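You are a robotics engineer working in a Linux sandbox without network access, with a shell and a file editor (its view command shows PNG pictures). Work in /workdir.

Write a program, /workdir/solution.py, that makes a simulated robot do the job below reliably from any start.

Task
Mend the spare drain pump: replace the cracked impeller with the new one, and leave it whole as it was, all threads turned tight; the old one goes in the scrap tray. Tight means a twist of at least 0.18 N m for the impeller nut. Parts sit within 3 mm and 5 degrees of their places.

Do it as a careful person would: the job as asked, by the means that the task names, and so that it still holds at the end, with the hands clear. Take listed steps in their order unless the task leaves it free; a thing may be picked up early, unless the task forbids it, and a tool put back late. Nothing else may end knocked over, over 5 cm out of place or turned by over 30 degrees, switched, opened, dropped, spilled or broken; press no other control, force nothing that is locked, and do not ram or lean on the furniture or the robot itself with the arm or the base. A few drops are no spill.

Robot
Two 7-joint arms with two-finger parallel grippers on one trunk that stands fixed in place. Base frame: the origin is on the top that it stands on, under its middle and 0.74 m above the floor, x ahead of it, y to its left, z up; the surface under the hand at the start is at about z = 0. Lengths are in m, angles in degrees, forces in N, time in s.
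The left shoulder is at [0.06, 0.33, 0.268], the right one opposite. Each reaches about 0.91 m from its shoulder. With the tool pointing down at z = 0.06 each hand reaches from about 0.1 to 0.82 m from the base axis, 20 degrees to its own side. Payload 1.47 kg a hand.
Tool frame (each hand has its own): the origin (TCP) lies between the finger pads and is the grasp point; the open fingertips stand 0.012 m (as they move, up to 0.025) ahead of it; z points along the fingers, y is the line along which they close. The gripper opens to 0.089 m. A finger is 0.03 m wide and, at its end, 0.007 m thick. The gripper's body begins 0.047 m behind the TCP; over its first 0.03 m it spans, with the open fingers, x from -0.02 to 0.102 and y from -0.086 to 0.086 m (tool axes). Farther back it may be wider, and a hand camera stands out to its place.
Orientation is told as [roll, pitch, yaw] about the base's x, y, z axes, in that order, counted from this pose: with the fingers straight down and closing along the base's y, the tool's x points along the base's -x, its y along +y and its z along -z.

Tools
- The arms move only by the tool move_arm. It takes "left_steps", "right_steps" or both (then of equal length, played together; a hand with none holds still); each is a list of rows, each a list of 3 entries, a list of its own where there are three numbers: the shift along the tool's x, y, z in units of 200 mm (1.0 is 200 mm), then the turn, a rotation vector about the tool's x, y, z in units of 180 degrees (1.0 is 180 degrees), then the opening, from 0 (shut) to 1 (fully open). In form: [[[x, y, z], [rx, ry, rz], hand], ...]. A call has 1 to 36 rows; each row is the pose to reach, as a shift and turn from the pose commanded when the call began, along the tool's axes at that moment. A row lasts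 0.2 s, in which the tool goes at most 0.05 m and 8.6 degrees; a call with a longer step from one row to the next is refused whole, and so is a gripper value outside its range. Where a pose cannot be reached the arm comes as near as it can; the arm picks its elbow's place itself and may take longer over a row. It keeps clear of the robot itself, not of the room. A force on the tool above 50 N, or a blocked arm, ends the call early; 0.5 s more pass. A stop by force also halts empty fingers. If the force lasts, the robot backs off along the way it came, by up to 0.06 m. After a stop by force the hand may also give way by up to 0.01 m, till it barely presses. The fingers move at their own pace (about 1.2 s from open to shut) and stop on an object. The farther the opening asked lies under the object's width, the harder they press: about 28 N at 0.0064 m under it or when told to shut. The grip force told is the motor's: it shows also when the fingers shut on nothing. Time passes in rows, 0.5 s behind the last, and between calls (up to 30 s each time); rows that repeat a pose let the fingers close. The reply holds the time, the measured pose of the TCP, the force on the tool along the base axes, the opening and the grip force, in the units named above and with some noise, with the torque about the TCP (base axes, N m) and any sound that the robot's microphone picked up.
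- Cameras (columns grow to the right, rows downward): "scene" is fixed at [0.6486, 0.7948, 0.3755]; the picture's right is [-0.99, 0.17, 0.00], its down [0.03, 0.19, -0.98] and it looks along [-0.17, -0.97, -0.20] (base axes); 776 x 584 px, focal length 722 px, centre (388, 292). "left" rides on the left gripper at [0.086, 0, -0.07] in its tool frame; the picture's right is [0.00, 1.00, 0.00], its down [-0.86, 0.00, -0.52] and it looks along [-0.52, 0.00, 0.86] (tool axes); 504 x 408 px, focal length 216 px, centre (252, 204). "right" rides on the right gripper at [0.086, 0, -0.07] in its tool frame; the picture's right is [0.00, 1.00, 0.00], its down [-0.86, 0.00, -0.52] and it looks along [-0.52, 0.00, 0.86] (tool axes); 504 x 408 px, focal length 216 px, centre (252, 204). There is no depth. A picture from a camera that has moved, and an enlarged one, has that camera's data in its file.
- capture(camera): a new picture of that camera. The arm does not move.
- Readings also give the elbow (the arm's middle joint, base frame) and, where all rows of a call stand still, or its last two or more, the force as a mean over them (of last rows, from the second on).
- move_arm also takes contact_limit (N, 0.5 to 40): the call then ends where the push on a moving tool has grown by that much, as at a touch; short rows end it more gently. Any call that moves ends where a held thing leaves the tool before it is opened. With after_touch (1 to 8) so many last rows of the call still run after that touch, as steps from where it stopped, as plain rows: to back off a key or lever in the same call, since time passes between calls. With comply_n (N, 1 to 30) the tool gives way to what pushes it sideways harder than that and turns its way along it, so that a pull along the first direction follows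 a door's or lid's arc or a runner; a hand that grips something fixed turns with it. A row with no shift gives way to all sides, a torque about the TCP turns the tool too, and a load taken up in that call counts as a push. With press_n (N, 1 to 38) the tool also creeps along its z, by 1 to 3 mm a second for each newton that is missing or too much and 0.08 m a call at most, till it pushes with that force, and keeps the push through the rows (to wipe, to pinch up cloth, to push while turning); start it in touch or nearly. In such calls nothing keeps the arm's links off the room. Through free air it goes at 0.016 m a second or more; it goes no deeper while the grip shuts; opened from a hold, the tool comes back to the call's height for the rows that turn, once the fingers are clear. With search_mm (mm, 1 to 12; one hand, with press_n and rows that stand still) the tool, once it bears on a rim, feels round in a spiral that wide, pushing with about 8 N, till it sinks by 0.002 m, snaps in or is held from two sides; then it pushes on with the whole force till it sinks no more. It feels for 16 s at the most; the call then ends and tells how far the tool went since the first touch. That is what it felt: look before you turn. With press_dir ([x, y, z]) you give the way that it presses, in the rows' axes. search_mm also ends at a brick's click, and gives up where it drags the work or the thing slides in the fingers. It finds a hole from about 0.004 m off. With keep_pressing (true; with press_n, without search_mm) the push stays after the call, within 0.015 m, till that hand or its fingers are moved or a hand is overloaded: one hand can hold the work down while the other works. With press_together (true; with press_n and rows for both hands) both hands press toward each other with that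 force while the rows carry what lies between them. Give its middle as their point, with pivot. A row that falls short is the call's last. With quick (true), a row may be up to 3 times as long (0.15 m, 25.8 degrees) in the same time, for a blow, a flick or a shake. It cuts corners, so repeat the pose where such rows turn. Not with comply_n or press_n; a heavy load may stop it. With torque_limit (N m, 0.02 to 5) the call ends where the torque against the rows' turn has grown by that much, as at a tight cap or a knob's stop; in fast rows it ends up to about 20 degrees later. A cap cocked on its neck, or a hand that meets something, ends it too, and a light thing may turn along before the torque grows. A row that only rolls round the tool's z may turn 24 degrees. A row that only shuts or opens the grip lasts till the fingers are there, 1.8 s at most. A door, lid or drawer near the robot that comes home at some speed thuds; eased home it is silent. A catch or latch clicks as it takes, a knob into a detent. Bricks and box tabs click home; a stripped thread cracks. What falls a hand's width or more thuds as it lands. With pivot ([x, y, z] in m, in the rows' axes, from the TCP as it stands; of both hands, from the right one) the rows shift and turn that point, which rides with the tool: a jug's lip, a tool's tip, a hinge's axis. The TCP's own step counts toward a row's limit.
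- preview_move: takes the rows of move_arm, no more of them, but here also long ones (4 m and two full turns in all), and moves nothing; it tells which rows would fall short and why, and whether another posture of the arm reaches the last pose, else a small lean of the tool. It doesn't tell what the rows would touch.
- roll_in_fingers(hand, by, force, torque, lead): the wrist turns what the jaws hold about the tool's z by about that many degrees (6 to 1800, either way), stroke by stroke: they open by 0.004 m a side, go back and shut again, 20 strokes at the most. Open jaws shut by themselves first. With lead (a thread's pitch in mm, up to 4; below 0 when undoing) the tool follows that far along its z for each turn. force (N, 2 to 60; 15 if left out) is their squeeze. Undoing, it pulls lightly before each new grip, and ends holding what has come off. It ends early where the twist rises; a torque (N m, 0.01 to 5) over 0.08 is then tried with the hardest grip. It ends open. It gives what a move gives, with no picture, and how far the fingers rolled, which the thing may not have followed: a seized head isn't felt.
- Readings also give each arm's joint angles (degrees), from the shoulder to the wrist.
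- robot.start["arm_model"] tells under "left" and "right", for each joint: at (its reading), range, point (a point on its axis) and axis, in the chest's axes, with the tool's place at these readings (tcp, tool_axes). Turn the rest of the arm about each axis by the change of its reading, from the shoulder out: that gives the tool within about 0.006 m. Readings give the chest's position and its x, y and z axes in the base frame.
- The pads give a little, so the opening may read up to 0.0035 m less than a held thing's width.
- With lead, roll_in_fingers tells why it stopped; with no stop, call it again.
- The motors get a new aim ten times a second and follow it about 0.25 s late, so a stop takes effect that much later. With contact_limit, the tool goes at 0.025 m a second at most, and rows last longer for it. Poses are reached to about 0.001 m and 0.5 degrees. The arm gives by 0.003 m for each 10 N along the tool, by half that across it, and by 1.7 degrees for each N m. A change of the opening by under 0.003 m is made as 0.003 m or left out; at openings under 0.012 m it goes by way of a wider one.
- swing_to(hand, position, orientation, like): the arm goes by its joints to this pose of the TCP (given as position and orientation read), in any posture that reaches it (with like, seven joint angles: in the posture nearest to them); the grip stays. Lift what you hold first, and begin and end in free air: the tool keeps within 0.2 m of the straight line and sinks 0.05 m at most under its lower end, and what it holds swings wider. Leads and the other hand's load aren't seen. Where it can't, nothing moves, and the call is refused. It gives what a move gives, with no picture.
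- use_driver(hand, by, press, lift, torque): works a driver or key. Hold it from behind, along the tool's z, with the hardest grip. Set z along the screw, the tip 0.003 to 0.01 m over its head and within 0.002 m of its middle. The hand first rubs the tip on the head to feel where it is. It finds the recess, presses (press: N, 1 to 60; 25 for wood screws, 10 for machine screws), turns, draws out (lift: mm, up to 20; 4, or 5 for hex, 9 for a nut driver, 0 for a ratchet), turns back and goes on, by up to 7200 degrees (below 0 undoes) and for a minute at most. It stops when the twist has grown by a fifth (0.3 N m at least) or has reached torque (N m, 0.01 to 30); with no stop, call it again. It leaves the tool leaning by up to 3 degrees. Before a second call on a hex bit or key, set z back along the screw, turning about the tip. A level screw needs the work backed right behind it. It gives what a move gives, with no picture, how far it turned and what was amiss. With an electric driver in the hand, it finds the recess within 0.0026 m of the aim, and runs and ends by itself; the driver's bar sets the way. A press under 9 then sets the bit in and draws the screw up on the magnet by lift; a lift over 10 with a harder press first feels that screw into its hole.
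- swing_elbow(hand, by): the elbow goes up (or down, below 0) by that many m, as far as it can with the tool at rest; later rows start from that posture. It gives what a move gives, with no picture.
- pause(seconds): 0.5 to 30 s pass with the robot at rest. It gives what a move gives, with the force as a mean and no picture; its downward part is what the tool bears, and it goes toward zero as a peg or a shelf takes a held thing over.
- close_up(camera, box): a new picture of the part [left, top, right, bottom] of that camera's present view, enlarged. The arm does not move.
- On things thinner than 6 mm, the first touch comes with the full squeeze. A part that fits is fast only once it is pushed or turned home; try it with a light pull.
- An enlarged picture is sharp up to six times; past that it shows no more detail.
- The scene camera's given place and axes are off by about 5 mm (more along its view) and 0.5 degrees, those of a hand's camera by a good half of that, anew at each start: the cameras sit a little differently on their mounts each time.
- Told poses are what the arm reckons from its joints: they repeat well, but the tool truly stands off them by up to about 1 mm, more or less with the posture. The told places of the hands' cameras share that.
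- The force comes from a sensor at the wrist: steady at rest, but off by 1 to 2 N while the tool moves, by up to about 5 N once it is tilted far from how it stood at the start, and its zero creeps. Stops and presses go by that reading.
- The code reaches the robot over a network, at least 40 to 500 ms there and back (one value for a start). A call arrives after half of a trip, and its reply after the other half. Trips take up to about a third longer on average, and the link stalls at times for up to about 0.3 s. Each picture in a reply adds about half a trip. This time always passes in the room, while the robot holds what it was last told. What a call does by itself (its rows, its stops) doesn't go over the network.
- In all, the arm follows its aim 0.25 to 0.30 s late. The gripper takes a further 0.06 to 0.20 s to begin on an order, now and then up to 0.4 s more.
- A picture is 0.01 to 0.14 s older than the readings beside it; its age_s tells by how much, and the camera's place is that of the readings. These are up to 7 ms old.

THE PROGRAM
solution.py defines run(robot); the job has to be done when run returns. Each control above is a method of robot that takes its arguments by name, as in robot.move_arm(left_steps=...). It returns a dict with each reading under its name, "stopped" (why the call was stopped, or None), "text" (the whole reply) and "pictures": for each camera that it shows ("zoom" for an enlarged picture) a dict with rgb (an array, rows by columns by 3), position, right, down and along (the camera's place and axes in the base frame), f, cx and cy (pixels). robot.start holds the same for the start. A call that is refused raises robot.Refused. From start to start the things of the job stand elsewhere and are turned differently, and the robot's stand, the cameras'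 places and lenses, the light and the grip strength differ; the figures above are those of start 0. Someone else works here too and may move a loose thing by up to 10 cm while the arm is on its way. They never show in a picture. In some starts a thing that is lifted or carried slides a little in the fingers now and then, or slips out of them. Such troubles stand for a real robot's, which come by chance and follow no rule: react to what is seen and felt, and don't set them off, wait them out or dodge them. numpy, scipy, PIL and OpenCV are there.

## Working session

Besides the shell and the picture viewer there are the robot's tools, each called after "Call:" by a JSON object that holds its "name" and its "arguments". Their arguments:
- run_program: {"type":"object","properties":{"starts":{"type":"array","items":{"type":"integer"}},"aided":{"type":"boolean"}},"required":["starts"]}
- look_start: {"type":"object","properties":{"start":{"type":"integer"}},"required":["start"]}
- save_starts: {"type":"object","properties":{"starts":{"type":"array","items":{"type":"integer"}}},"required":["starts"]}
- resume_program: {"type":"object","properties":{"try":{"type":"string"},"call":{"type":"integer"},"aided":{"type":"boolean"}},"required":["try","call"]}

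Start 0 reads:
time_s: 0.0
left_position: [0.3697, 0.1274, 0.4423]
left_orientation: [0.1, 0.1, -0.1]
left_wrist_force: [0.0, -0.1, 0.0]
left_ft_torque: [0.01, -0.01, 0.0]
left_opening: 0.0887
left_finger_force: 0.1
left_joint angles: [58.2, -17.8, -19.1, 98.3, -5.8, 98.7, -141.0]
left_elbow: [0.0521, 0.3749, 0.5619]
right_position: [0.3289, -0.213, 0.4024]
right_orientation: [0.0, 0.1, 0.0]
right_wrist_force: [0.1, 0.0, -0.1]
right_ft_torque: [0.0, 0.01, 0.0]
right_opening: 0.0887
right_finger_force: 0.0
right_joint angles: [64.2, -38.5, -24.6, 117.5, -15.2, 98.2, -137.6]
right_elbow: [0.0161, -0.47, 0.5271]
chest position: [0.0001, -0.0, 0.2682]
chest axes: [[1.0, -0.0002, 0.0], [0.0002, 1.0, 0.0], [0.0, 0.0, 1.0]]
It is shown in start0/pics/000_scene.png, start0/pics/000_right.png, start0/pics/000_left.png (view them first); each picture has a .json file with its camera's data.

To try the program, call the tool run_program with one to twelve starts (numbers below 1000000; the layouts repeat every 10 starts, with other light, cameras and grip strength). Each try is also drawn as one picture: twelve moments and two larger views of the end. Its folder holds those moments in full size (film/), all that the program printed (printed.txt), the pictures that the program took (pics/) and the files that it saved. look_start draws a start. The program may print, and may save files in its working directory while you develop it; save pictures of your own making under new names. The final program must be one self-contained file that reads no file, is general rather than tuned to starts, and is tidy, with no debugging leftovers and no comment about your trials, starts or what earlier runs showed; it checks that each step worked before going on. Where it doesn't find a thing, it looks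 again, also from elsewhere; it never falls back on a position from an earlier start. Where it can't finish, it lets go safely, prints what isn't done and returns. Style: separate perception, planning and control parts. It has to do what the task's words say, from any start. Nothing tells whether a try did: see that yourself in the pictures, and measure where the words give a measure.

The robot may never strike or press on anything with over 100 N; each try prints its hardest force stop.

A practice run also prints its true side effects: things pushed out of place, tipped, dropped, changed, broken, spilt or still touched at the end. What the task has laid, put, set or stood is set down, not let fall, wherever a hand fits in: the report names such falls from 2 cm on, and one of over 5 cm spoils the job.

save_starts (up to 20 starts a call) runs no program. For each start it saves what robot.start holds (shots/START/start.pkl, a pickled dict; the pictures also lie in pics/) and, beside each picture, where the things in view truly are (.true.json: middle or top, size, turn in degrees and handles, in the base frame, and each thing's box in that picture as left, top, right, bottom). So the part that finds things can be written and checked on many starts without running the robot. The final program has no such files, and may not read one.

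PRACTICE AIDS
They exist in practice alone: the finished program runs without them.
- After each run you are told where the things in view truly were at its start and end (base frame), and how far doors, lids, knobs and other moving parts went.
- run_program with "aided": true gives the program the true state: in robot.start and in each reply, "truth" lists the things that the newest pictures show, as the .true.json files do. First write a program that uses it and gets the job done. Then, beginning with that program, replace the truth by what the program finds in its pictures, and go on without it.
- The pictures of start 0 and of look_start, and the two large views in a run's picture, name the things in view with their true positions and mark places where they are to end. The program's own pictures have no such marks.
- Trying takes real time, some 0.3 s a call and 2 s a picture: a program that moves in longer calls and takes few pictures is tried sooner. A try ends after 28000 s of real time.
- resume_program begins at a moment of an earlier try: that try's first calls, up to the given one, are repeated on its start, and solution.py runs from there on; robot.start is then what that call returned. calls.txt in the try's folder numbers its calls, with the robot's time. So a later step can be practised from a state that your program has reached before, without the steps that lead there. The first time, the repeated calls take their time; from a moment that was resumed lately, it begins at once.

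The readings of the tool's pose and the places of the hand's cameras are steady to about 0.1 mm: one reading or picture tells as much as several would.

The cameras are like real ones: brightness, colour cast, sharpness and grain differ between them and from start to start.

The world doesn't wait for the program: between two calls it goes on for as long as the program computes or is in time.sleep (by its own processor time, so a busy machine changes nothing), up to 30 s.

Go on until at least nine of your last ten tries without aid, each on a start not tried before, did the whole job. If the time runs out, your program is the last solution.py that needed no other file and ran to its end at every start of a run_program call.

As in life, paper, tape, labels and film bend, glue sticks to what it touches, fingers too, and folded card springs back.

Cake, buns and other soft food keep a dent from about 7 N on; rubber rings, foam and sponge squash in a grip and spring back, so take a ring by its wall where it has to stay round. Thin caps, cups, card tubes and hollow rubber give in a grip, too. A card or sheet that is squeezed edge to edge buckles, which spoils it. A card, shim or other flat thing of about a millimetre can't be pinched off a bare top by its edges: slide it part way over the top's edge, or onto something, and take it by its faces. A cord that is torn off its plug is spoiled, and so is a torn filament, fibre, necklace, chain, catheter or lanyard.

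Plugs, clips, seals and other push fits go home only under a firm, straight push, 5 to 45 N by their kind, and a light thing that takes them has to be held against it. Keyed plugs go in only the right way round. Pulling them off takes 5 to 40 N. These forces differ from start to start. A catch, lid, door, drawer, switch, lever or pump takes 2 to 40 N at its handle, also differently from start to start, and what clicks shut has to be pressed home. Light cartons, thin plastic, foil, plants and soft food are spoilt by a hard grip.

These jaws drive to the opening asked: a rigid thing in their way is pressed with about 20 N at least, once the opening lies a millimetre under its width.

```bash
cd /workdir; ls -laR . | head -50; cat start0/pics/*.json; nproc; python3 -V
```

```text
.:
total 16
drwxr-xr-x  4 agent agent 4096 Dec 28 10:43 .
drwxr-xr-x 22 root  root  4096 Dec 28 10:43 ..
drwxr-xr-x  2 agent agent 4096 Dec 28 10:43 pics
drwxr-xr-x  3 agent agent 4096 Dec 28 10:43 start0

./pics:
total 8
drwxr-xr-x 2 agent agent 4096 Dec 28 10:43 .
drwxr-xr-x 4 agent agent 4096 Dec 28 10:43 ..

./start0:
total 12
drwxr-xr-x 3 agent agent 4096 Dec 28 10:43 .
drwxr-xr-x 4 agent agent 4096 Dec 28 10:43 ..
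drwxr-xr-x 2 agent agent 4096 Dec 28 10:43 pics

./start0/pics:
total 1216
drwxr-xr-x 2 agent agent   4096 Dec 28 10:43 .
drwxr-xr-x 3 agent agent   4096 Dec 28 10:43 ..
-rw-r--r-- 1 agent agent    193 Jan  1  1970 000_left.json
-rw-r--r-- 1 agent agent 267475 Jan  1  1970 000_left.png
-rw-r--r-- 1 agent agent    196 Jan  1  1970 000_right.json
-rw-r--r-- 1 agent agent 281687 Jan  1  1970 000_right.png
-rw-r--r-- 1 agent agent    198 Jan  1  1970 000_scene.json
-rw-r--r-- 1 agent agent 671354 Jan  1  1970 000_scene.png
{"position": [0.2834, 0.1278, 0.5135], "right": [0.0021, 1.0, 0.0005], "down": [0.857, -0.002, 0.5152], "along": [0.5152, -0.0006, -0.857], "f": 216.2, "cx": 252.0, "cy": 204.0, "age_s": 0.032}{"position": [0.2429, -0.213, 0.4723], "right": [0.0006, 1.0, -0.0012], "down": [0.8564, 0.0001, 0.5163], "along": [0.5163, -0.0014, -0.8564], "f": 216.2, "cx": 252.0, "cy": 204.0, "age_s": 0.042}{"position": [0.6486, 0.7948, 0.3755], "right": [-0.9851, 0.1721, 0.0], "down": [0.0338, 0.1933, -0.9806], "along": [-0.1687, -0.9659, -0.1963], "f": 721.5, "cx": 388.0, "cy": 292.0, "age_s": 0.054}2
Python 3.13.15
```

View /workdir/start0/pics/000_scene.png

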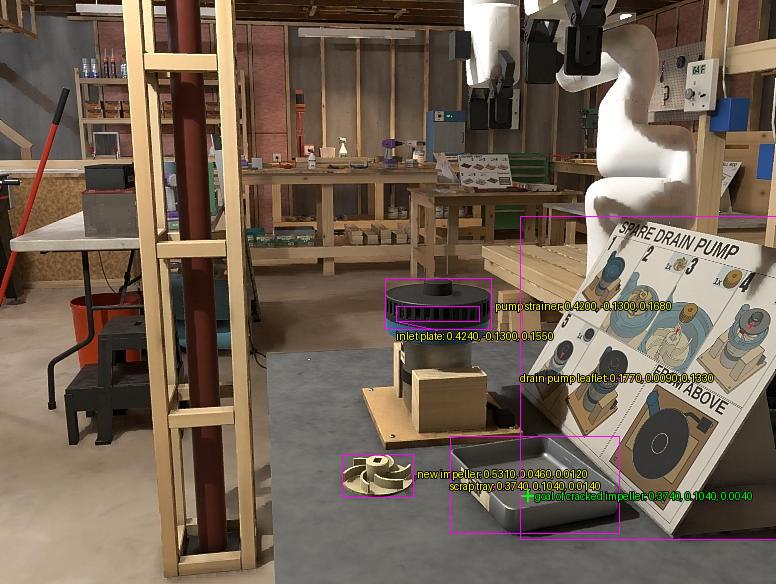

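View /workdir/start0/pics/000_right.png

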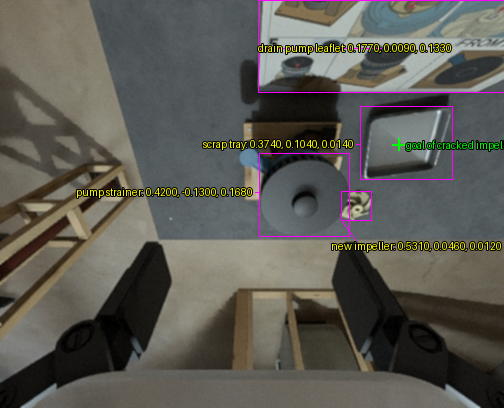

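View /workdir/start0/pics/000_left.png

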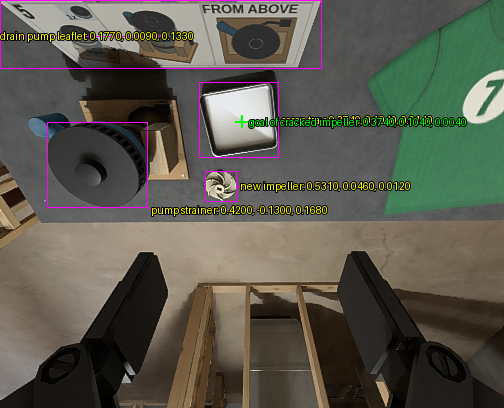

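Call:
{"name": "save_starts", "arguments": {"starts": [0,1,2,3,4,5,6,7,8,9,10,11,12,13,14,15,16,17,18,19]}}

```text
shots/0: start.pkl, pics/000_scene.true.json, pics/000_right.true.json, pics/000_left.true.json
shots/1: start.pkl, pics/000_scene.true.json, pics/000_right.true.json, pics/000_left.true.json
shots/2: start.pkl, pics/000_scene.true.json, pics/000_right.true.json, pics/000_left.true.json
shots/3: start.pkl, pics/000_scene.true.json, pics/000_right.true.json, pics/000_left.true.json
shots/4: start.pkl, pics/000_scene.true.json, pics/000_right.true.json, pics/000_left.true.json
shots/5: start.pkl, pics/000_scene.true.json, pics/000_right.true.json, pics/000_left.true.json
shots/6: start.pkl, pics/000_scene.true.json, pics/000_right.true.json, pics/000_left.true.json
shots/7: start.pkl, pics/000_scene.true.json, pics/000_right.true.json, pics/000_left.true.json
shots/8: start.pkl, pics/000_scene.true.json, pics/000_right.true.json, pics/000_left.true.json
shots/9: start.pkl, pics/000_scene.true.json, pics/000_right.true.json, pics/000_left.true.json
shots/10: start.pkl, pics/000_scene.true.json, pics/000_right.true.json, pics/000_left.true.json
shots/11: start.pkl, pics/000_scene.true.json, pics/000_right.true.json, pics/000_left.true.json
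shots/12: start.pkl, pics/000_scene.true.json, pics/000_right.true.json, pics/000_left.true.json
shots/13: start.pkl, pics/000_scene.true.json, pics/000_right.true.json, pics/000_left.true.json
shots/14: start.pkl, pics/000_scene.true.json, pics/000_right.true.json, pics/000_left.true.json
shots/15: start.pkl, pics/000_scene.true.json, pics/000_right.true.json, pics/000_left.true.json
shots/16: start.pkl, pics/000_scene.true.json, pics/000_right.true.json, pics/000_left.true.json
shots/17: start.pkl, pics/000_scene.true.json, pics/000_right.true.json, pics/000_left.true.json
shots/18: start.pkl, pics/000_scene.true.json, pics/000_right.true.json, pics/000_left.true.json
shots/19: start.pkl, pics/000_scene.true.json, pics/000_right.true.json, pics/000_left.true.json
```

```bash
cd /workdir; ls -R shots | head -30; cat shots/0/pics/*scene.true.json; python3 -c "
import pickle
d=pickle.load(open('shots/0/start.pkl','rb'))
for k,v in d.items():
    if k!='pictures': print(k, v)
print({k:{a:(b if a!='rgb' else b.shape) for a,b in v.items()} for k,v in d['pictures'].items()})
"; pip list 2>/dev/null
```

```text
shots:
0
1
10
11
12
13
14
15
16
17
18
19
2
3
4
5
6
7
8
9

shots/0:
pics
start.pkl

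shots/0/pics:
000_left.json
000_left.png
000_left.true.json
{"time_s": 0.0, "things": [{"name": "new impeller", "centre": [0.531, 0.046, 0.012], "size": [0.08, 0.08, 0.024], "yaw": -113.0, "tilt": 0, "foot_top_z": [0.0, 0.024], "box": [342, 454, 413, 497]}, {"name": "inlet plate", "centre": [0.424, -0.13, 0.155], "size": [0.112, 0.121, 0.025], "yaw": 90.0, "tilt": 0, "foot_top_z": [0.142, 0.167], "box": [396, 306, 479, 321]}, {"name": "pump strainer", "centre": [0.42, -0.13, 0.168], "size": [0.141, 0.141, 0.048], "yaw": 90.0, "tilt": 0, "foot_top_z": [0.144, 0.192], "box": [385, 278, 491, 329]}, {"name": "scrap tray inside", "top": [0.374, 0.104, 0.004], "size": [0.144, 0.124], "yaw": 99.0}, {"name": "drain pump leaflet", "centre": [0.177, 0.009, 0.133], "size": [0.42, 0.193, 0.265], "yaw": 90.0, "tilt": 0, "foot_top_z": [0.0, 0.265], "box": [520, 216, 776, 539]}, {"name": "scrap tray", "centre": [0.374, 0.104, 0.014], "size": [0.15, 0.13, 0.028], "yaw": 99.0, "tilt": 0, "foot_top_z": [0.0, 0.028], "box": [450, 436, 619, 533]}]}stopped None
text time_s: 0.0
left_position: [0.3697, 0.1274, 0.4423]
left_orientation: [0.1, 0.1, -0.1]
left_wrist_force: [0.0, -0.1, 0.0]
left_ft_torque: [0.01, -0.01, 0.0]
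left_opening: 0.0887
left_finger_force: 0.1
left_joint angles: [58.2, -17.8, -19.1, 98.3, -5.8, 98.7, -141.0]
left_elbow: [0.0521, 0.3749, 0.5619]
right_position: [0.3289, -0.213, 0.4024]
right_orientation: [0.0, 0.1, 0.0]
right_wrist_force: [0.1, 0.0, -0.1]
right_ft_torque: [0.0, 0.01, 0.0]
right_opening: 0.0887
right_finger_force: 0.0
right_joint angles: [64.2, -38.5, -24.6, 117.5, -15.2, 98.2, -137.6]
right_elbow: [0.0161, -0.47, 0.5271]
chest position: [0.0001, -0.0, 0.2682]
chest axes: [[1.0, -0.0002, 0.0], [0.0002, 1.0, 0.0], [0.0, 0.0, 1.0]]
time_s 0.0
left_position [0.3697, 0.1274, 0.4423]
left_orientation [0.1, 0.1, -0.1]
left_wrist_force [0.0, -0.1, 0.0]
left_ft_torque [0.01, -0.01, 0.0]
left_opening 0.0887
left_finger_force 0.1
left_joint angles [58.2, -17.8, -19.1, 98.3, -5.8, 98.7, -141.0]
left_elbow [0.0521, 0.3749, 0.5619]
right_position [0.3289, -0.213, 0.4024]
right_orientation [0.0, 0.1, 0.0]
right_wrist_force [0.1, 0.0, -0.1]
right_ft_torque [0.0, 0.01, 0.0]
right_opening 0.0887
right_finger_force 0.0
right_joint angles [64.2, -38.5, -24.6, 117.5, -15.2, 98.2, -137.6]
right_elbow [0.0161, -0.47, 0.5271]
chest position [0.0001, -0.0, 0.2682]
chest axes [[1.0, -0.0002, 0.0], [0.0002, 1.0, 0.0], [0.0, 0.0, 1.0]]
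arm_model {'left': {'at': [58.23, -17.84, -19.13, 98.3, -5.81, 98.7, -141.02], 'range': [[-175.0, 175.0], [-116.0, 118.0], [-175.0, 175.0], [-3.0, 181.0], [-175.0, 175.0], [-95.0, 178.0], [-175.0, 175.0]], 'point': [[0.06, 0.33, 0.0], [0.06, 0.33, 0.0], [0.0127, 0.4063, 0.279], [0.0522, 0.3752, 0.2941], [0.3112, 0.1751, 0.4214], [0.3112, 0.1751, 0.4214], [0.37, 0.1273, 0.3242]], 'axis': [[0.0, 0.0, -1.0], [0.8501, 0.5266, 0.0], [0.1613, -0.2604, -0.9519], [0.6388, 0.7628, -0.1004], [-0.7676, 0.6234, -0.1488], [0.6304, 0.7763, -0.0002], [0.0021, -0.0014, 1.0]], 'slides': [False, False, False, False, False, False, False], 'tcp': [0.3697, 0.1275, 0.1744], 'tool_axes': [[-1.0, 0.0018, 0.0021], [0.0018, 1.0, 0.0014], [-0.0021, 0.0014, -1.0]]}, 'right': {'at': [64.22, -38.55, -24.58, 117.51, -15.16, 98.18, -137.63], 'range': [[-175.0, 175.0], [-116.0, 118.0], [-175.0, 175.0], [-3.0, 181.0], [-175.0, 175.0], [-95.0, 178.0], [-175.0, 175.0]], 'point': [[0.06, -0.33, 0.0], [0.06, -0.33, 0.0], [-0.0194, -0.4944, 0.2292], [0.0165, -0.4703, 0.2589], [0.273, -0.2641, 0.3814], [0.273, -0.2641, 0.3814], [0.3291, -0.2129, 0.2843]], 'axis': [[0.0, 0.0, 1.0], [-0.9005, 0.4349, 0.0], [-0.271, -0.5611, 0.7821], [-0.6774, 0.6885, 0.2592], [0.7318, 0.6667, 0.1413], [-0.6735, 0.7391, 0.0004], [-0.0009, -0.0003, -1.0]], 'slides': [False, False, False, False, False, False, False], 'tcp': [0.3289, -0.2129, 0.1345], 'tool_axes': [[-1.0, 0.0004, 0.0009], [0.0004, 1.0, -0.0003], [-0.0009, -0.0003, -1.0]]}}
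{'scene': {'position': array([0.6486, 0.7948, 0.3755]), 'right': array([-0.9851,  0.1721,  0.    ]), 'down': array([ 0.0338,  0.1933, -0.9806]), 'along': array([-0.1687, -0.9659, -0.1963]), 'f': 721.5, 'cx': 388.0, 'cy': 292.0, 'age_s': 0.054, 'rgb': (584, 776, 3)}, 'right': {'position': array([ 0.2429, -0.213 ,  0.4723]), 'right': array([ 6.0e-04,  1.0e+00, -1.2e-03]), 'down': array([8.564e-01, 1.000e-04, 5.163e-01]), 'along': array([ 0.5163, -0.0014, -0.8564]), 'f': 216.2, 'cx': 252.0, 'cy': 204.0, 'age_s': 0.042, 'rgb': (408, 504, 3)}, 'left': {'position': array([0.2834, 0.1278, 0.5135]), 'right': array([2.1e-03, 1.0e+00, 5.0e-04]), 'down': array([ 0.857 , -0.002 ,  0.5152]), 'along': array([ 5.152e-01, -6.000e-04, -8.570e-01]), 'f': 216.2, 'cx': 252.0, 'cy': 204.0, 'age_s': 0.032, 'rgb': (408, 504, 3)}}
```

```bash
cd /workdir; python3 -c "
import pickle, json, numpy as np
from PIL import Image
for s in range(20):
    d=pickle.load(open(f'shots/{s}/start.pkl','rb'))
    th={}
    for c in ['scene','left','right']:
        for t in json.load(open(f'shots/{s}/pics/000_{c}.true.json'))['things']: th[t['name']]=t
    print(s, d['left_position'], d['left_orientation'], d['right_position'], d['right_orientation'], d['chest position'], d['pictures']['scene']['position'],d['pictures']['scene']['f'], d['pictures']['left']['f'])
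    if s<12:
      for n,t in th.items(): print('    ',n,t.get('centre',t.get('top')),t['size'],t['yaw'])
for nm,rng in (('a',range(0,6)),('b',range(6,12))):
    im=Image.new('RGB',(776*3,584*2))
    for i,s in enumerate(rng):
        d=pickle.load(open(f'shots/{s}/start.pkl','rb'))
        im.paste(Image.fromarray(d['pictures']['scene']['rgb']),((i%3)*776,(i//3)*584))
    im.save(f'pics/scene_{nm}.png')
im=Image.new('RGB',(504*4,408*5))
for s in range(10):
    d=pickle.load(open(f'shots/{s}/start.pkl','rb'))
    for j,c in enumerate(['right','left']):
        i=s*2+j
        im.paste(Image.fromarray(d['pictures'][c]['rgb']),((i%4)*504,(i//4)*408))
im.save('pics/hands.png')
"; python3 -c "import cv2, scipy, numpy; print(cv2.__version__, scipy.__version__, numpy.__version__)"
```

```text
0 [0.3697, 0.1274, 0.4423] [0.1, 0.1, -0.1] [0.3289, -0.213, 0.4024] [0.0, 0.1, 0.0] [0.0001, -0.0, 0.2682] [0.6486 0.7948 0.3755] 721.5 216.2
     new impeller [0.531, 0.046, 0.012] [0.08, 0.08, 0.024] -113.0
     inlet plate [0.424, -0.13, 0.155] [0.112, 0.121, 0.025] 90.0
     pump strainer [0.42, -0.13, 0.168] [0.141, 0.141, 0.048] 90.0
     scrap tray inside [0.374, 0.104, 0.004] [0.144, 0.124] 99.0
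     drain pump leaflet [0.177, 0.009, 0.133] [0.42, 0.193, 0.265] 90.0
     scrap tray [0.374, 0.104, 0.014] [0.15, 0.13, 0.028] 99.0
1 [0.3867, 0.255, 0.439] [0.0, 0.0, 0.1] [0.3828, -0.0818, 0.4612] [0.0, 0.0, 0.1] [-0.0001, 0.0, 0.2679] [-0.0909  0.043   1.1045] 671.4 216.2
     new impeller [0.05, -0.121, 0.012] [0.08, 0.08, 0.024] -70.0
     pump strainer [0.13, 0.08, 0.168] [0.141, 0.141, 0.048] -90.0
     scrap tray inside [0.23, -0.119, 0.004] [0.144, 0.124] -82.0
     drain pump leaflet [0.452, -0.12, 0.133] [0.42, 0.193, 0.265] -97.0
2 [0.3641, 0.1438, 0.4241] [0.2, 0.1, 0.0] [0.3639, -0.1446, 0.4207] [0.0, 0.0, 0.0] [-0.0001, 0.0001, 0.268] [-0.1528 -0.2423  1.0344] 506.3 216.2
     new impeller [0.001, -0.127, 0.012] [0.08, 0.08, 0.024] -135.0
     pump strainer [0.13, 0.08, 0.168] [0.141, 0.141, 0.048] -90.0
     scrap tray inside [0.176, -0.158, 0.004] [0.144, 0.124] -114.0
     drain pump leaflet [0.452, -0.015, 0.133] [0.42, 0.193, 0.265] -86.0
3 [0.3602, 0.1539, 0.3884] [-0.1, 0.0, 0.1] [0.364, -0.1447, 0.415] [0.0, 0.0, 0.0] [0.0, 0.0001, 0.2678] [-0.0865  0.065   1.0508] 607.0 216.2
     new impeller [0.046, -0.228, 0.012] [0.08, 0.08, 0.024] 91.0
     pump strainer [0.13, 0.08, 0.168] [0.141, 0.141, 0.048] -90.0
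     scrap tray inside [0.201, -0.1, 0.004] [0.144, 0.124] -89.0
     drain pump leaflet [0.438, -0.05, 0.133] [0.42, 0.193, 0.265] -101.0
     scrap tray [0.201, -0.1, 0.014] [0.15, 0.13, 0.028] -89.0
4 [0.4629, -0.0049, 0.367] [0.0, 0.0, 0.1] [0.349, -0.3033, 0.3843] [0.0, -0.1, 0.2] [0.0, -0.0, 0.268] [-0.5621  0.7604  0.7123] 802.3 216.2
     new impeller [0.003, -0.203, 0.012] [0.08, 0.08, 0.024] 77.0
     inlet plate [0.126, 0.03, 0.155] [0.112, 0.121, 0.025] -90.0
     pump strainer [0.13, 0.03, 0.168] [0.141, 0.141, 0.048] -90.0
     scrap tray inside [0.205, -0.215, 0.004] [0.144, 0.124] -105.0
     drain pump leaflet [0.433, -0.209, 0.133] [0.42, 0.193, 0.265] -85.0
     scrap tray [0.205, -0.215, 0.014] [0.15, 0.13, 0.028] -105.0
5 [0.3469, 0.1811, 0.4423] [0.0, 0.0, 0.0] [0.3685, -0.1324, 0.4325] [0.0, 0.0, 0.0] [0.0001, -0.0001, 0.2681] [-0.5601  0.463   0.5639] 733.8 216.2
     new impeller [0.0, -0.17, 0.012] [0.08, 0.08, 0.024] 152.0
     inlet plate [0.126, 0.08, 0.155] [0.112, 0.121, 0.025] -90.0
     pump strainer [0.13, 0.08, 0.168] [0.141, 0.141, 0.048] -90.0
     scrap tray inside [0.191, -0.151, 0.004] [0.144, 0.124] -102.0
     drain pump leaflet [0.424, -0.006, 0.133] [0.42, 0.193, 0.265] -83.0
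6 [0.3475, 0.1807, 0.3764] [-0.1, 0.0, 0.0] [0.3623, -0.1483, 0.4758] [0.0, 0.0, 0.1] [-0.0, 0.0001, 0.2681] [-0.2786  0.5098  0.778 ] 704.5 216.2
     new impeller [0.012, -0.179, 0.012] [0.08, 0.08, 0.024] 174.0
     inlet plate [0.126, 0.08, 0.155] [0.112, 0.121, 0.025] -90.0
     pump strainer [0.13, 0.08, 0.168] [0.141, 0.141, 0.048] -90.0
     scrap tray inside [0.178, -0.15, 0.004] [0.144, 0.124] -123.0
     drain pump leaflet [0.436, -0.176, 0.133] [0.42, 0.193, 0.265] -99.0
7 [0.3585, 0.1578, 0.4406] [0.0, 0.0, 0.1] [0.3602, -0.1551, 0.3718] [0.2, -0.1, -0.1] [-0.0001, 0.0, 0.268] [-0.4739  0.5259  0.5293] 770.5 216.2
     new impeller [0.071, -0.195, 0.012] [0.08, 0.08, 0.024] -12.0
     inlet plate [0.126, 0.08, 0.155] [0.112, 0.121, 0.025] -90.0
     pump strainer [0.13, 0.08, 0.168] [0.141, 0.141, 0.048] -90.0
     scrap tray inside [0.205, -0.183, 0.004] [0.144, 0.124] -87.0
     drain pump leaflet [0.438, -0.146, 0.133] [0.42, 0.193, 0.265] -80.0
     scrap tray [0.205, -0.183, 0.014] [0.15, 0.13, 0.028] -87.0
8 [0.3167, 0.0486, 0.3838] [0.0, 0.0, 0.0] [0.285, -0.2688, 0.4601] [0.0, 0.0, 0.0] [-0.0, -0.0001, 0.268] [-0.0472  0.1776  1.0362] 797.9 216.2
     new impeller [0.08, -0.2, 0.012] [0.08, 0.08, 0.024] -50.0
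     pump strainer [0.13, 0.03, 0.168] [0.141, 0.141, 0.048] -90.0
     scrap tray inside [0.257, -0.187, 0.004] [0.144, 0.124] -121.0
     drain pump leaflet [0.476, -0.176, 0.133] [0.42, 0.193, 0.265] -93.0
     scrap tray [0.257, -0.187, 0.014] [0.15, 0.13, 0.028] -121.0
9 [0.4191, 0.1969, 0.3703] [0.0, 0.0, 0.1] [0.366, -0.1393, 0.4694] [0.0, 0.0, 0.0] [0.0, -0.0001, 0.268] [-0.1511  0.1385  1.065 ] 588.0 216.2
     new impeller [0.002, -0.141, 0.012] [0.08, 0.08, 0.024] 121.0
     pump strainer [0.13, 0.08, 0.168] [0.141, 0.141, 0.048] -90.0
     scrap tray inside [0.16, -0.189, 0.004] [0.144, 0.124] -97.0
     drain pump leaflet [0.409, -0.08, 0.133] [0.42, 0.193, 0.265] -98.0
10 [0.384, 0.0751, 0.4419] [0.1, 0.1, -0.1] [0.3326, -0.2073, 0.4679] [0.0, 0.0, 0.0] [-0.0001, -0.0, 0.268] [ 1.3311 -0.852   0.539 ] 802.3 216.2
     new impeller [0.531, 0.046, 0.012] [0.08, 0.08, 0.024] -113.0
     inlet plate [0.424, -0.13, 0.155] [0.112, 0.121, 0.025] 90.0
     pump strainer [0.42, -0.13, 0.168] [0.141, 0.141, 0.048] 90.0
     scrap tray inside [0.374, 0.104, 0.004] [0.144, 0.124] 99.0
     drain pump leaflet [0.177, 0.009, 0.133] [0.42, 0.193, 0.265] 90.0
     scrap tray [0.374, 0.104, 0.014] [0.15, 0.13, 0.028] 99.0
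11 [0.3323, 0.2076, 0.4098] [-0.1, -0.1, 0.1] [0.3753, -0.1127, 0.424] [0.0, 0.0, 0.0] [0.0002, -0.0, 0.2681] [-0.0955 -0.0312  1.0674] 802.3 216.2
     new impeller [0.05, -0.121, 0.012] [0.08, 0.08, 0.024] -70.0
     pump strainer [0.13, 0.08, 0.168] [0.141, 0.141, 0.048] -90.0
     scrap tray inside [0.23, -0.119, 0.004] [0.144, 0.124] -82.0
     drain pump leaflet [0.452, -0.12, 0.133] [0.42, 0.193, 0.265] -97.0
     scrap tray [0.23, -0.119, 0.014] [0.15, 0.13, 0.028] -82.0
12 [0.3595, 0.1555, 0.3893] [0.0, 0.0, 0.1] [0.3541, -0.1667, 0.4687] [0.0, 0.0, 0.1] [-0.0002, 0.0001, 0.2679] [-0.0966  0.2041  1.0382] 671.1 216.2
13 [0.3497, 0.1756, 0.4308] [0.0, 0.0, 0.0] [0.3572, -0.1599, 0.3868] [0.0, -0.1, 0.0] [-0.0001, -0.0001, 0.2681] [-7.3500e-02 -2.0000e-04  1.0667e+00] 670.9 216.2
14 [0.3196, -0.0252, 0.3884] [0.1, 0.0, 0.0] [0.2885, -0.2653, 0.452] [0.0, 0.0, -0.1] [0.0, -0.0003, 0.2681] [-0.1525 -0.1403  1.1062] 637.9 216.2
15 [0.3586, 0.1575, 0.3878] [-0.1, 0.2, 0.1] [0.3636, -0.1457, 0.4616] [0.0, 0.0, 0.0] [-0.0001, 0.0001, 0.2682] [-0.0899 -0.1748  1.0536] 490.2 216.2
16 [0.3452, 0.1845, 0.4437] [0.0, 0.0, 0.0] [0.3645, -0.1437, 0.4711] [0.1, -0.1, 0.0] [0.0001, 0.0001, 0.2679] [-0.2134 -0.1734  1.0603] 541.9 216.2
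17 [0.3771, 0.1044, 0.4416] [0.0, 0.0, 0.0] [0.3416, -0.1911, 0.4113] [0.0, 0.0, 0.1] [0.0001, 0.0, 0.2679] [-0.1896 -0.1817  1.0481] 551.1 216.2
18 [0.4621, 0.0043, 0.3731] [0.0, 0.0, 0.0] [0.3299, -0.324, 0.3905] [0.3, 0.0, 0.0] [0.0, 0.0, 0.268] [-0.3824  0.4543  0.5546] 787.5 216.2
19 [0.3459, 0.1836, 0.4599] [0.0, 0.0, 0.0] [0.3708, -0.1256, 0.4248] [0.0, 0.0, 0.1] [0.0, -0.0, 0.2681] [-0.2253 -0.2421  1.0389] 549.2 216.2
4.12.0 1.16.1 2.3.5
```

View /workdir/pics/scene_a.png

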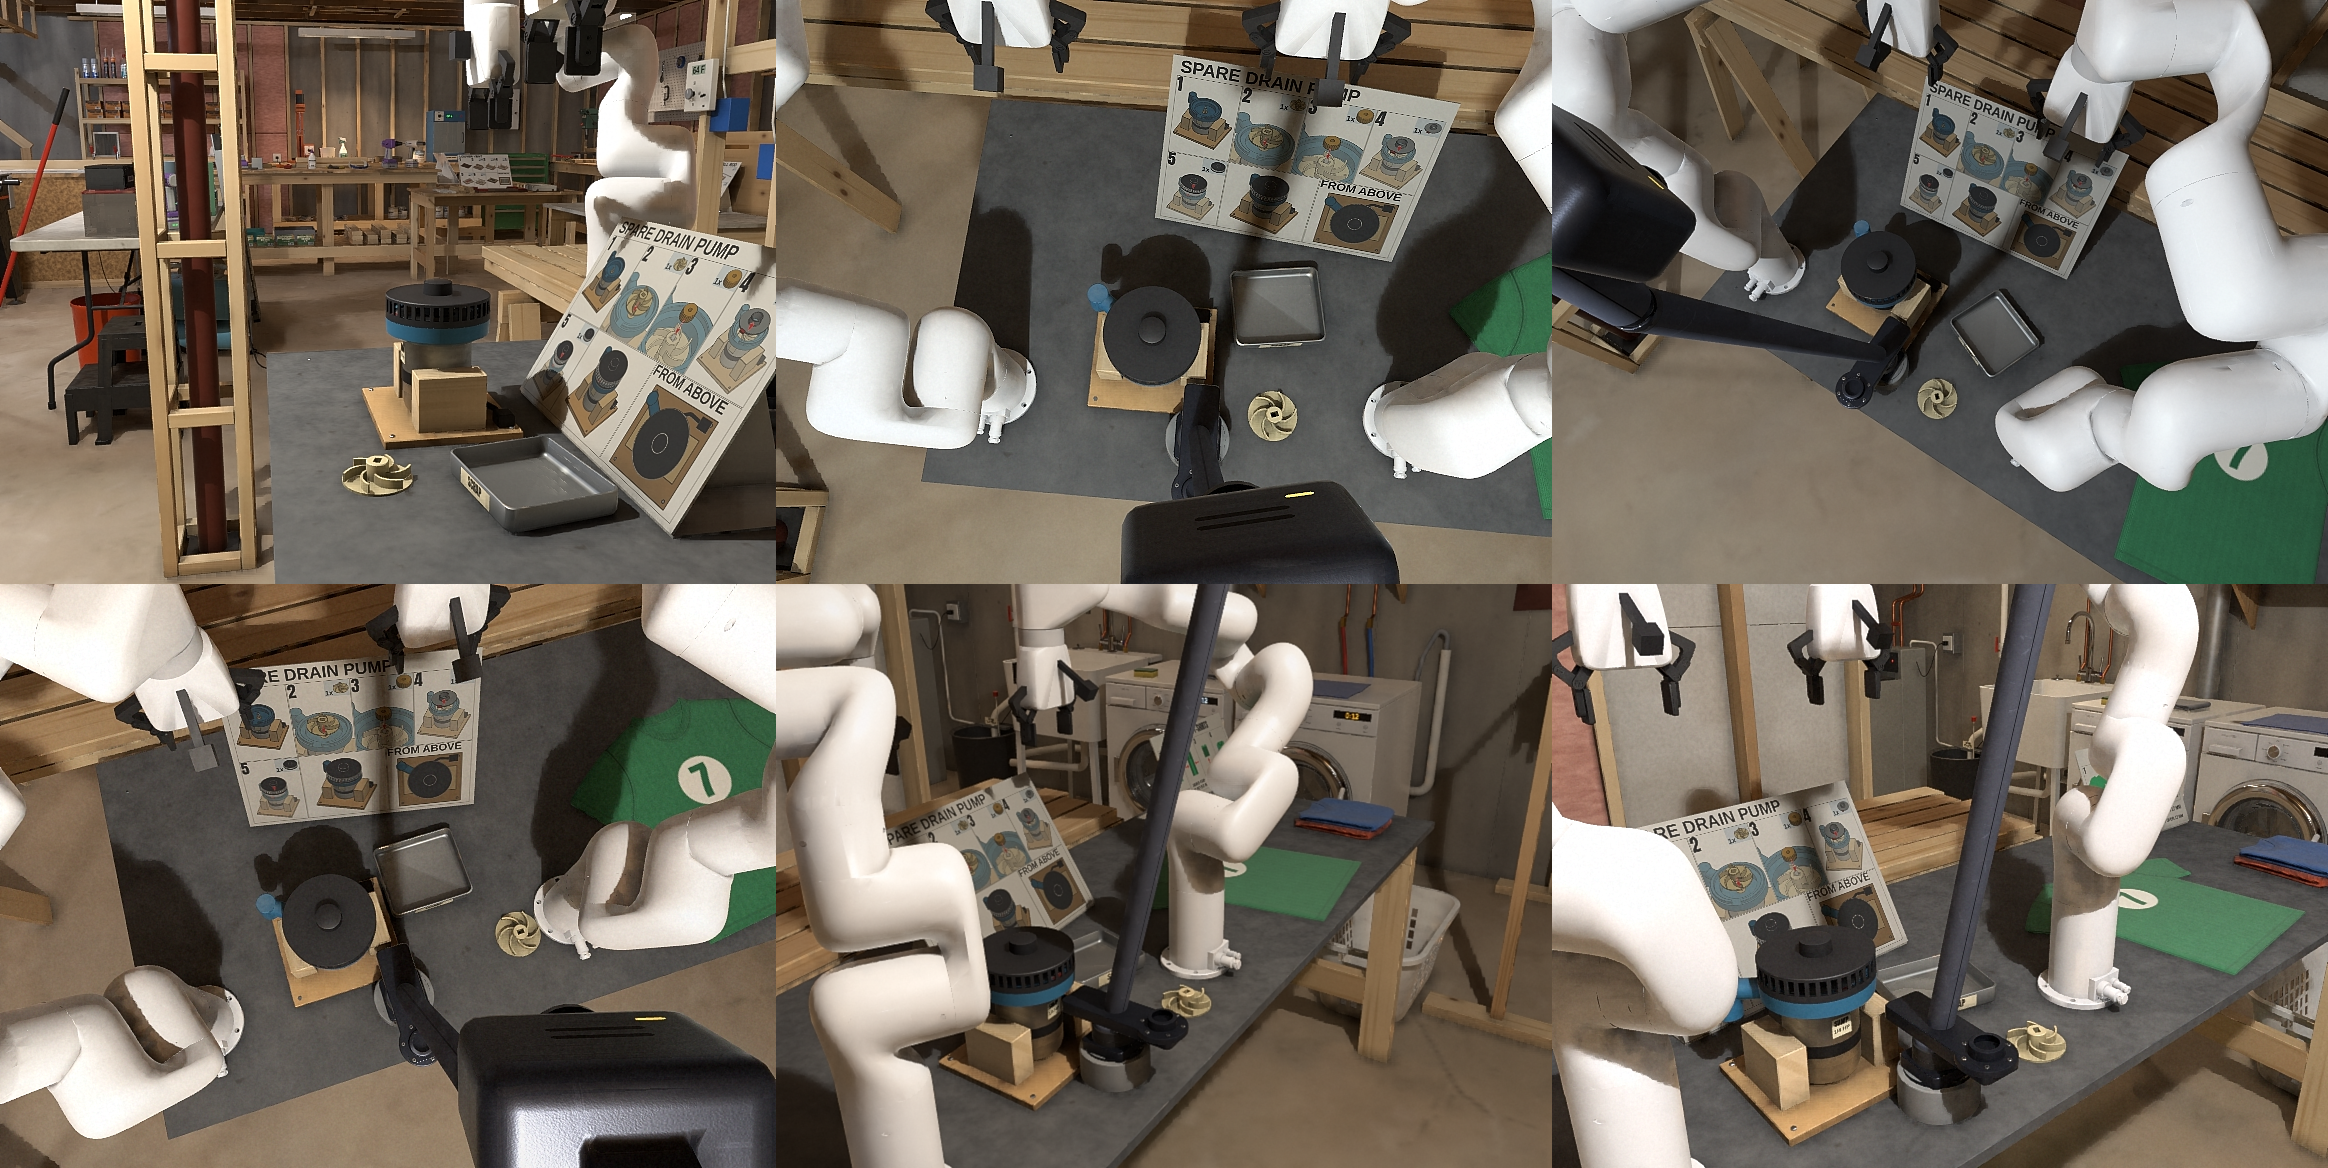

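View /workdir/pics/hands.png

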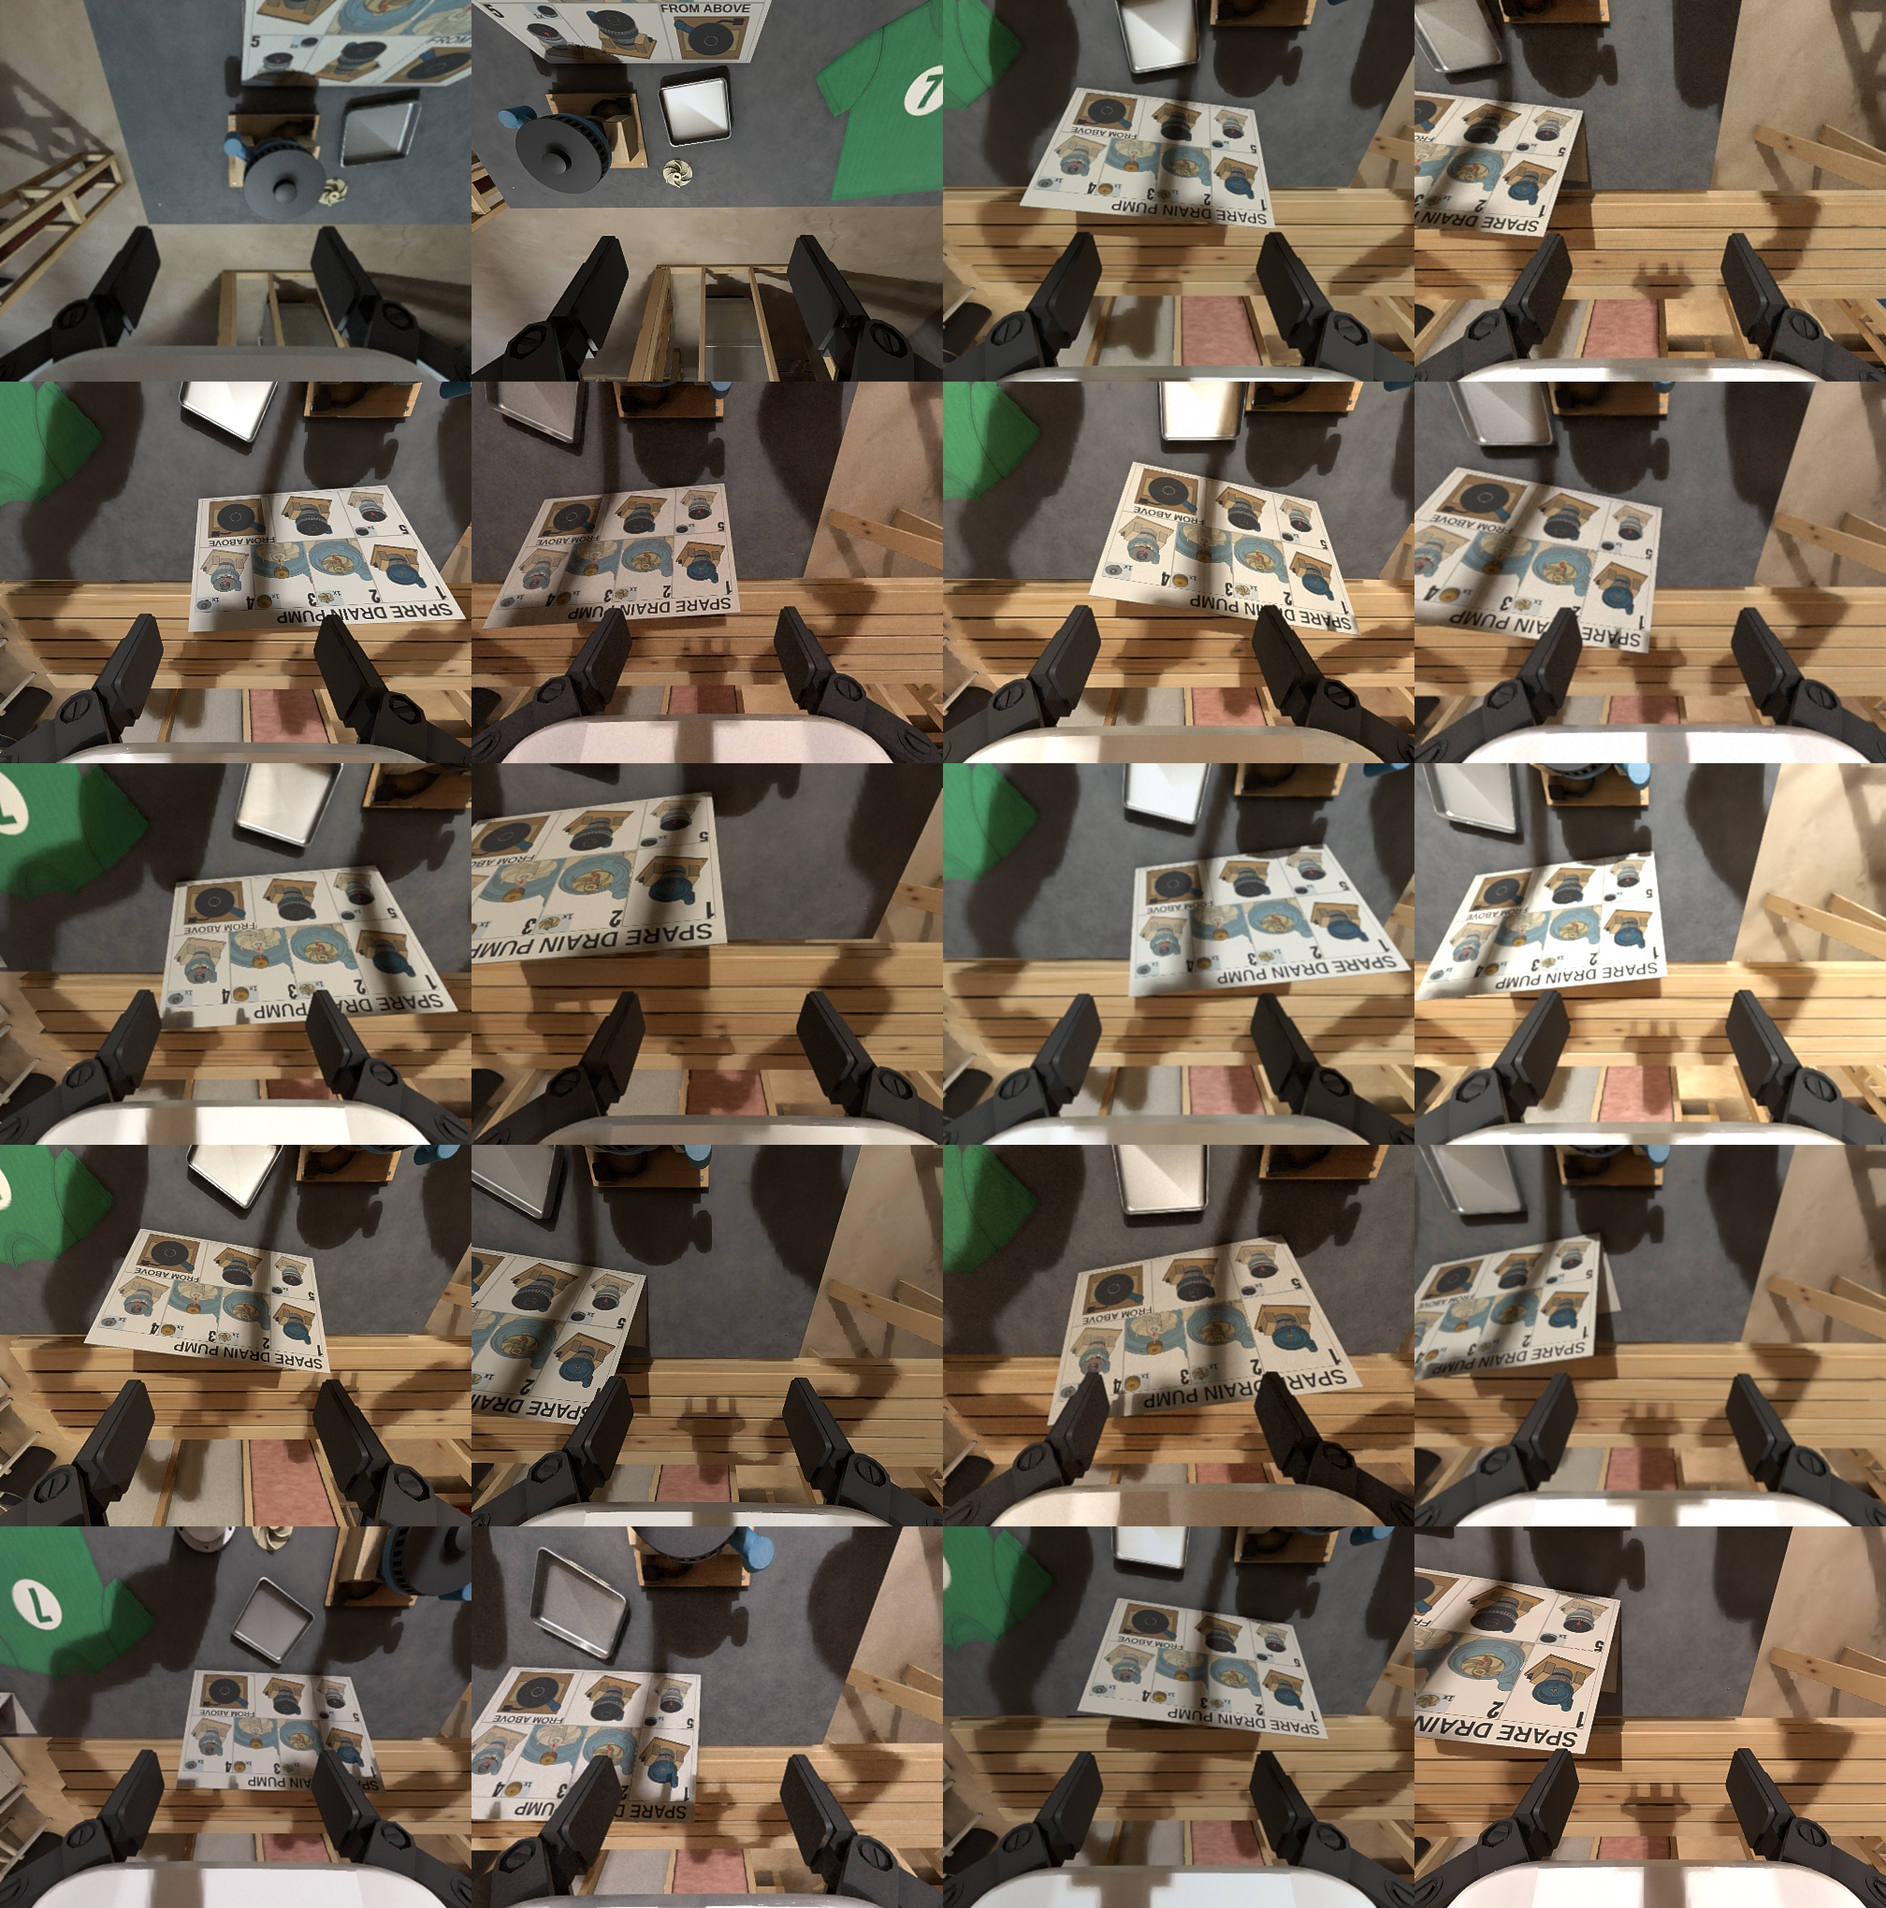

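```bash
cd /workdir; cat > solution.py <<'E'
import numpy as np
def run(robot):
    print([m for m in dir(robot) if not m.startswith('_')])
    r=robot.close_up(camera='scene', box=[375,50,690,275])
    print(r['text']); print({k:(v if k!='rgb' else v.shape) for k,v in r['pictures']['zoom'].items()})
    r=robot.close_up(camera='scene', box=[450,85,620,185])
    r=robot.close_up(camera='scene', box=[295,265,460,420])
    r=robot.close_up(camera='scene', box=[455,380,540,450])
    r=robot.close_up(camera='right', box=[90,90,230,240])
    r=robot.close_up(camera='right', box=[200,90,360,240])
    print(r['text']); print({k:(v if k!='rgb' else v.shape) for k,v in r['pictures']['zoom'].items()})
    print(robot.start.get('truth'))
E
```

```text
(no output)
```

Call:
{"name": "run_program", "arguments": {"starts": [1], "aided": true}}

```text
start 1: the program ran to its end; ended at 4 s after 6 calls; force stops 0; side effects: none; picture: runs/002_start1/film.png
truly, at the start (base frame, m): new impeller middle [0.05, -0.121, 0.012], turned -70.0 degrees; pump strainer middle [0.13, 0.08, 0.168], turned -90.0 degrees; scrap tray inside top [0.23, -0.119, 0.004], turned -82.0 degrees; drain pump leaflet middle [0.452, -0.12, 0.133], turned -97.0 degrees
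truly, at the end (base frame, m): new impeller middle [0.05, -0.121, 0.012], turned -70.0 degrees; pump strainer middle [0.13, 0.08, 0.168], turned -90.0 degrees; scrap tray inside top [0.23, -0.119, 0.004], turned -82.0 degrees; drain pump leaflet middle [0.452, -0.12, 0.133], turned -97.0 degrees
['Refused', 'start']
2.46 times; it has an f, cx and cy of its own
{'position': array([-0.0909,  0.043 ,  1.1045]), 'right': array([ 0.0762, -0.9971,  0.    ]), 'down': array([-0.9525, -0.0728, -0.2957]), 'along': array([ 0.2949,  0.0225, -0.9553]), 'f': 1653.9, 'cx': 32.0, 'cy': 611.0, 'age_s': 0.107, 'rgb': (584, 776, 3)}
2.72 times; it has an f, cx and cy of its own
{'position': array([ 0.2966, -0.0823,  0.531 ]), 'right': array([ 3.e-04,  1.e+00, -7.e-04]), 'down': array([8.566e-01, 1.000e-04, 5.160e-01]), 'along': array([ 5.160e-01, -8.000e-04, -8.566e-01]), 'f': 588.0, 'cx': 175.8, 'cy': 310.1, 'age_s': 0.104, 'rgb': (408, 504, 3)}
[{'name': 'new impeller', 'centre': [0.05, -0.121, 0.012], 'size': [0.08, 0.08, 0.024], 'yaw': -70.0, 'tilt': 0, 'foot_top_z': [0.0, 0.024]}, {'name': 'pump strainer', 'centre': [0.13, 0.08, 0.168], 'size': [0.141, 0.141, 0.048], 'yaw': -90.0, 'tilt': 0, 'foot_top_z': [0.144, 0.192]}, {'name': 'scrap tray inside', 'top': [0.23, -0.119, 0.004], 'size': [0.144, 0.124], 'yaw': -82.0}, {'name': 'drain pump leaflet', 'centre': [0.452, -0.12, 0.133], 'size': [0.42, 0.193, 0.265], 'yaw': -97.0, 'tilt': 0, 'foot_top_z': [0.0, 0.265]}]
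```

```bash
cd /workdir; ls -R runs; cat runs/002_start1/calls.txt
```

```text
runs:
002_start1

runs/002_start1:
calls.txt
film
film.png
pics
printed.txt
solution.py

runs/002_start1/film:
00_0s.png
01_0s.png
02_0s.png
03_0s.png
04_0s.png
05_0s.png
06_4s.png
07_4s.png
08_4s.png
09_4s.png
10_4s.png
11_4s.png

runs/002_start1/pics:
000_left.json
000_left.png
000_right.json
000_right.png
000_scene.json
000_scene.png
001_zoom.json
001_zoom.png
002_zoom.json
002_zoom.png
003_zoom.json
003_zoom.png
004_zoom.json
004_zoom.png
005_zoom.json
005_zoom.png
006_zoom.json
006_zoom.png
1 0.2 s close_up
2 0.9 s close_up
3 1.6 s close_up
4 2.2 s close_up
5 2.9 s close_up
6 3.6 s close_up
```

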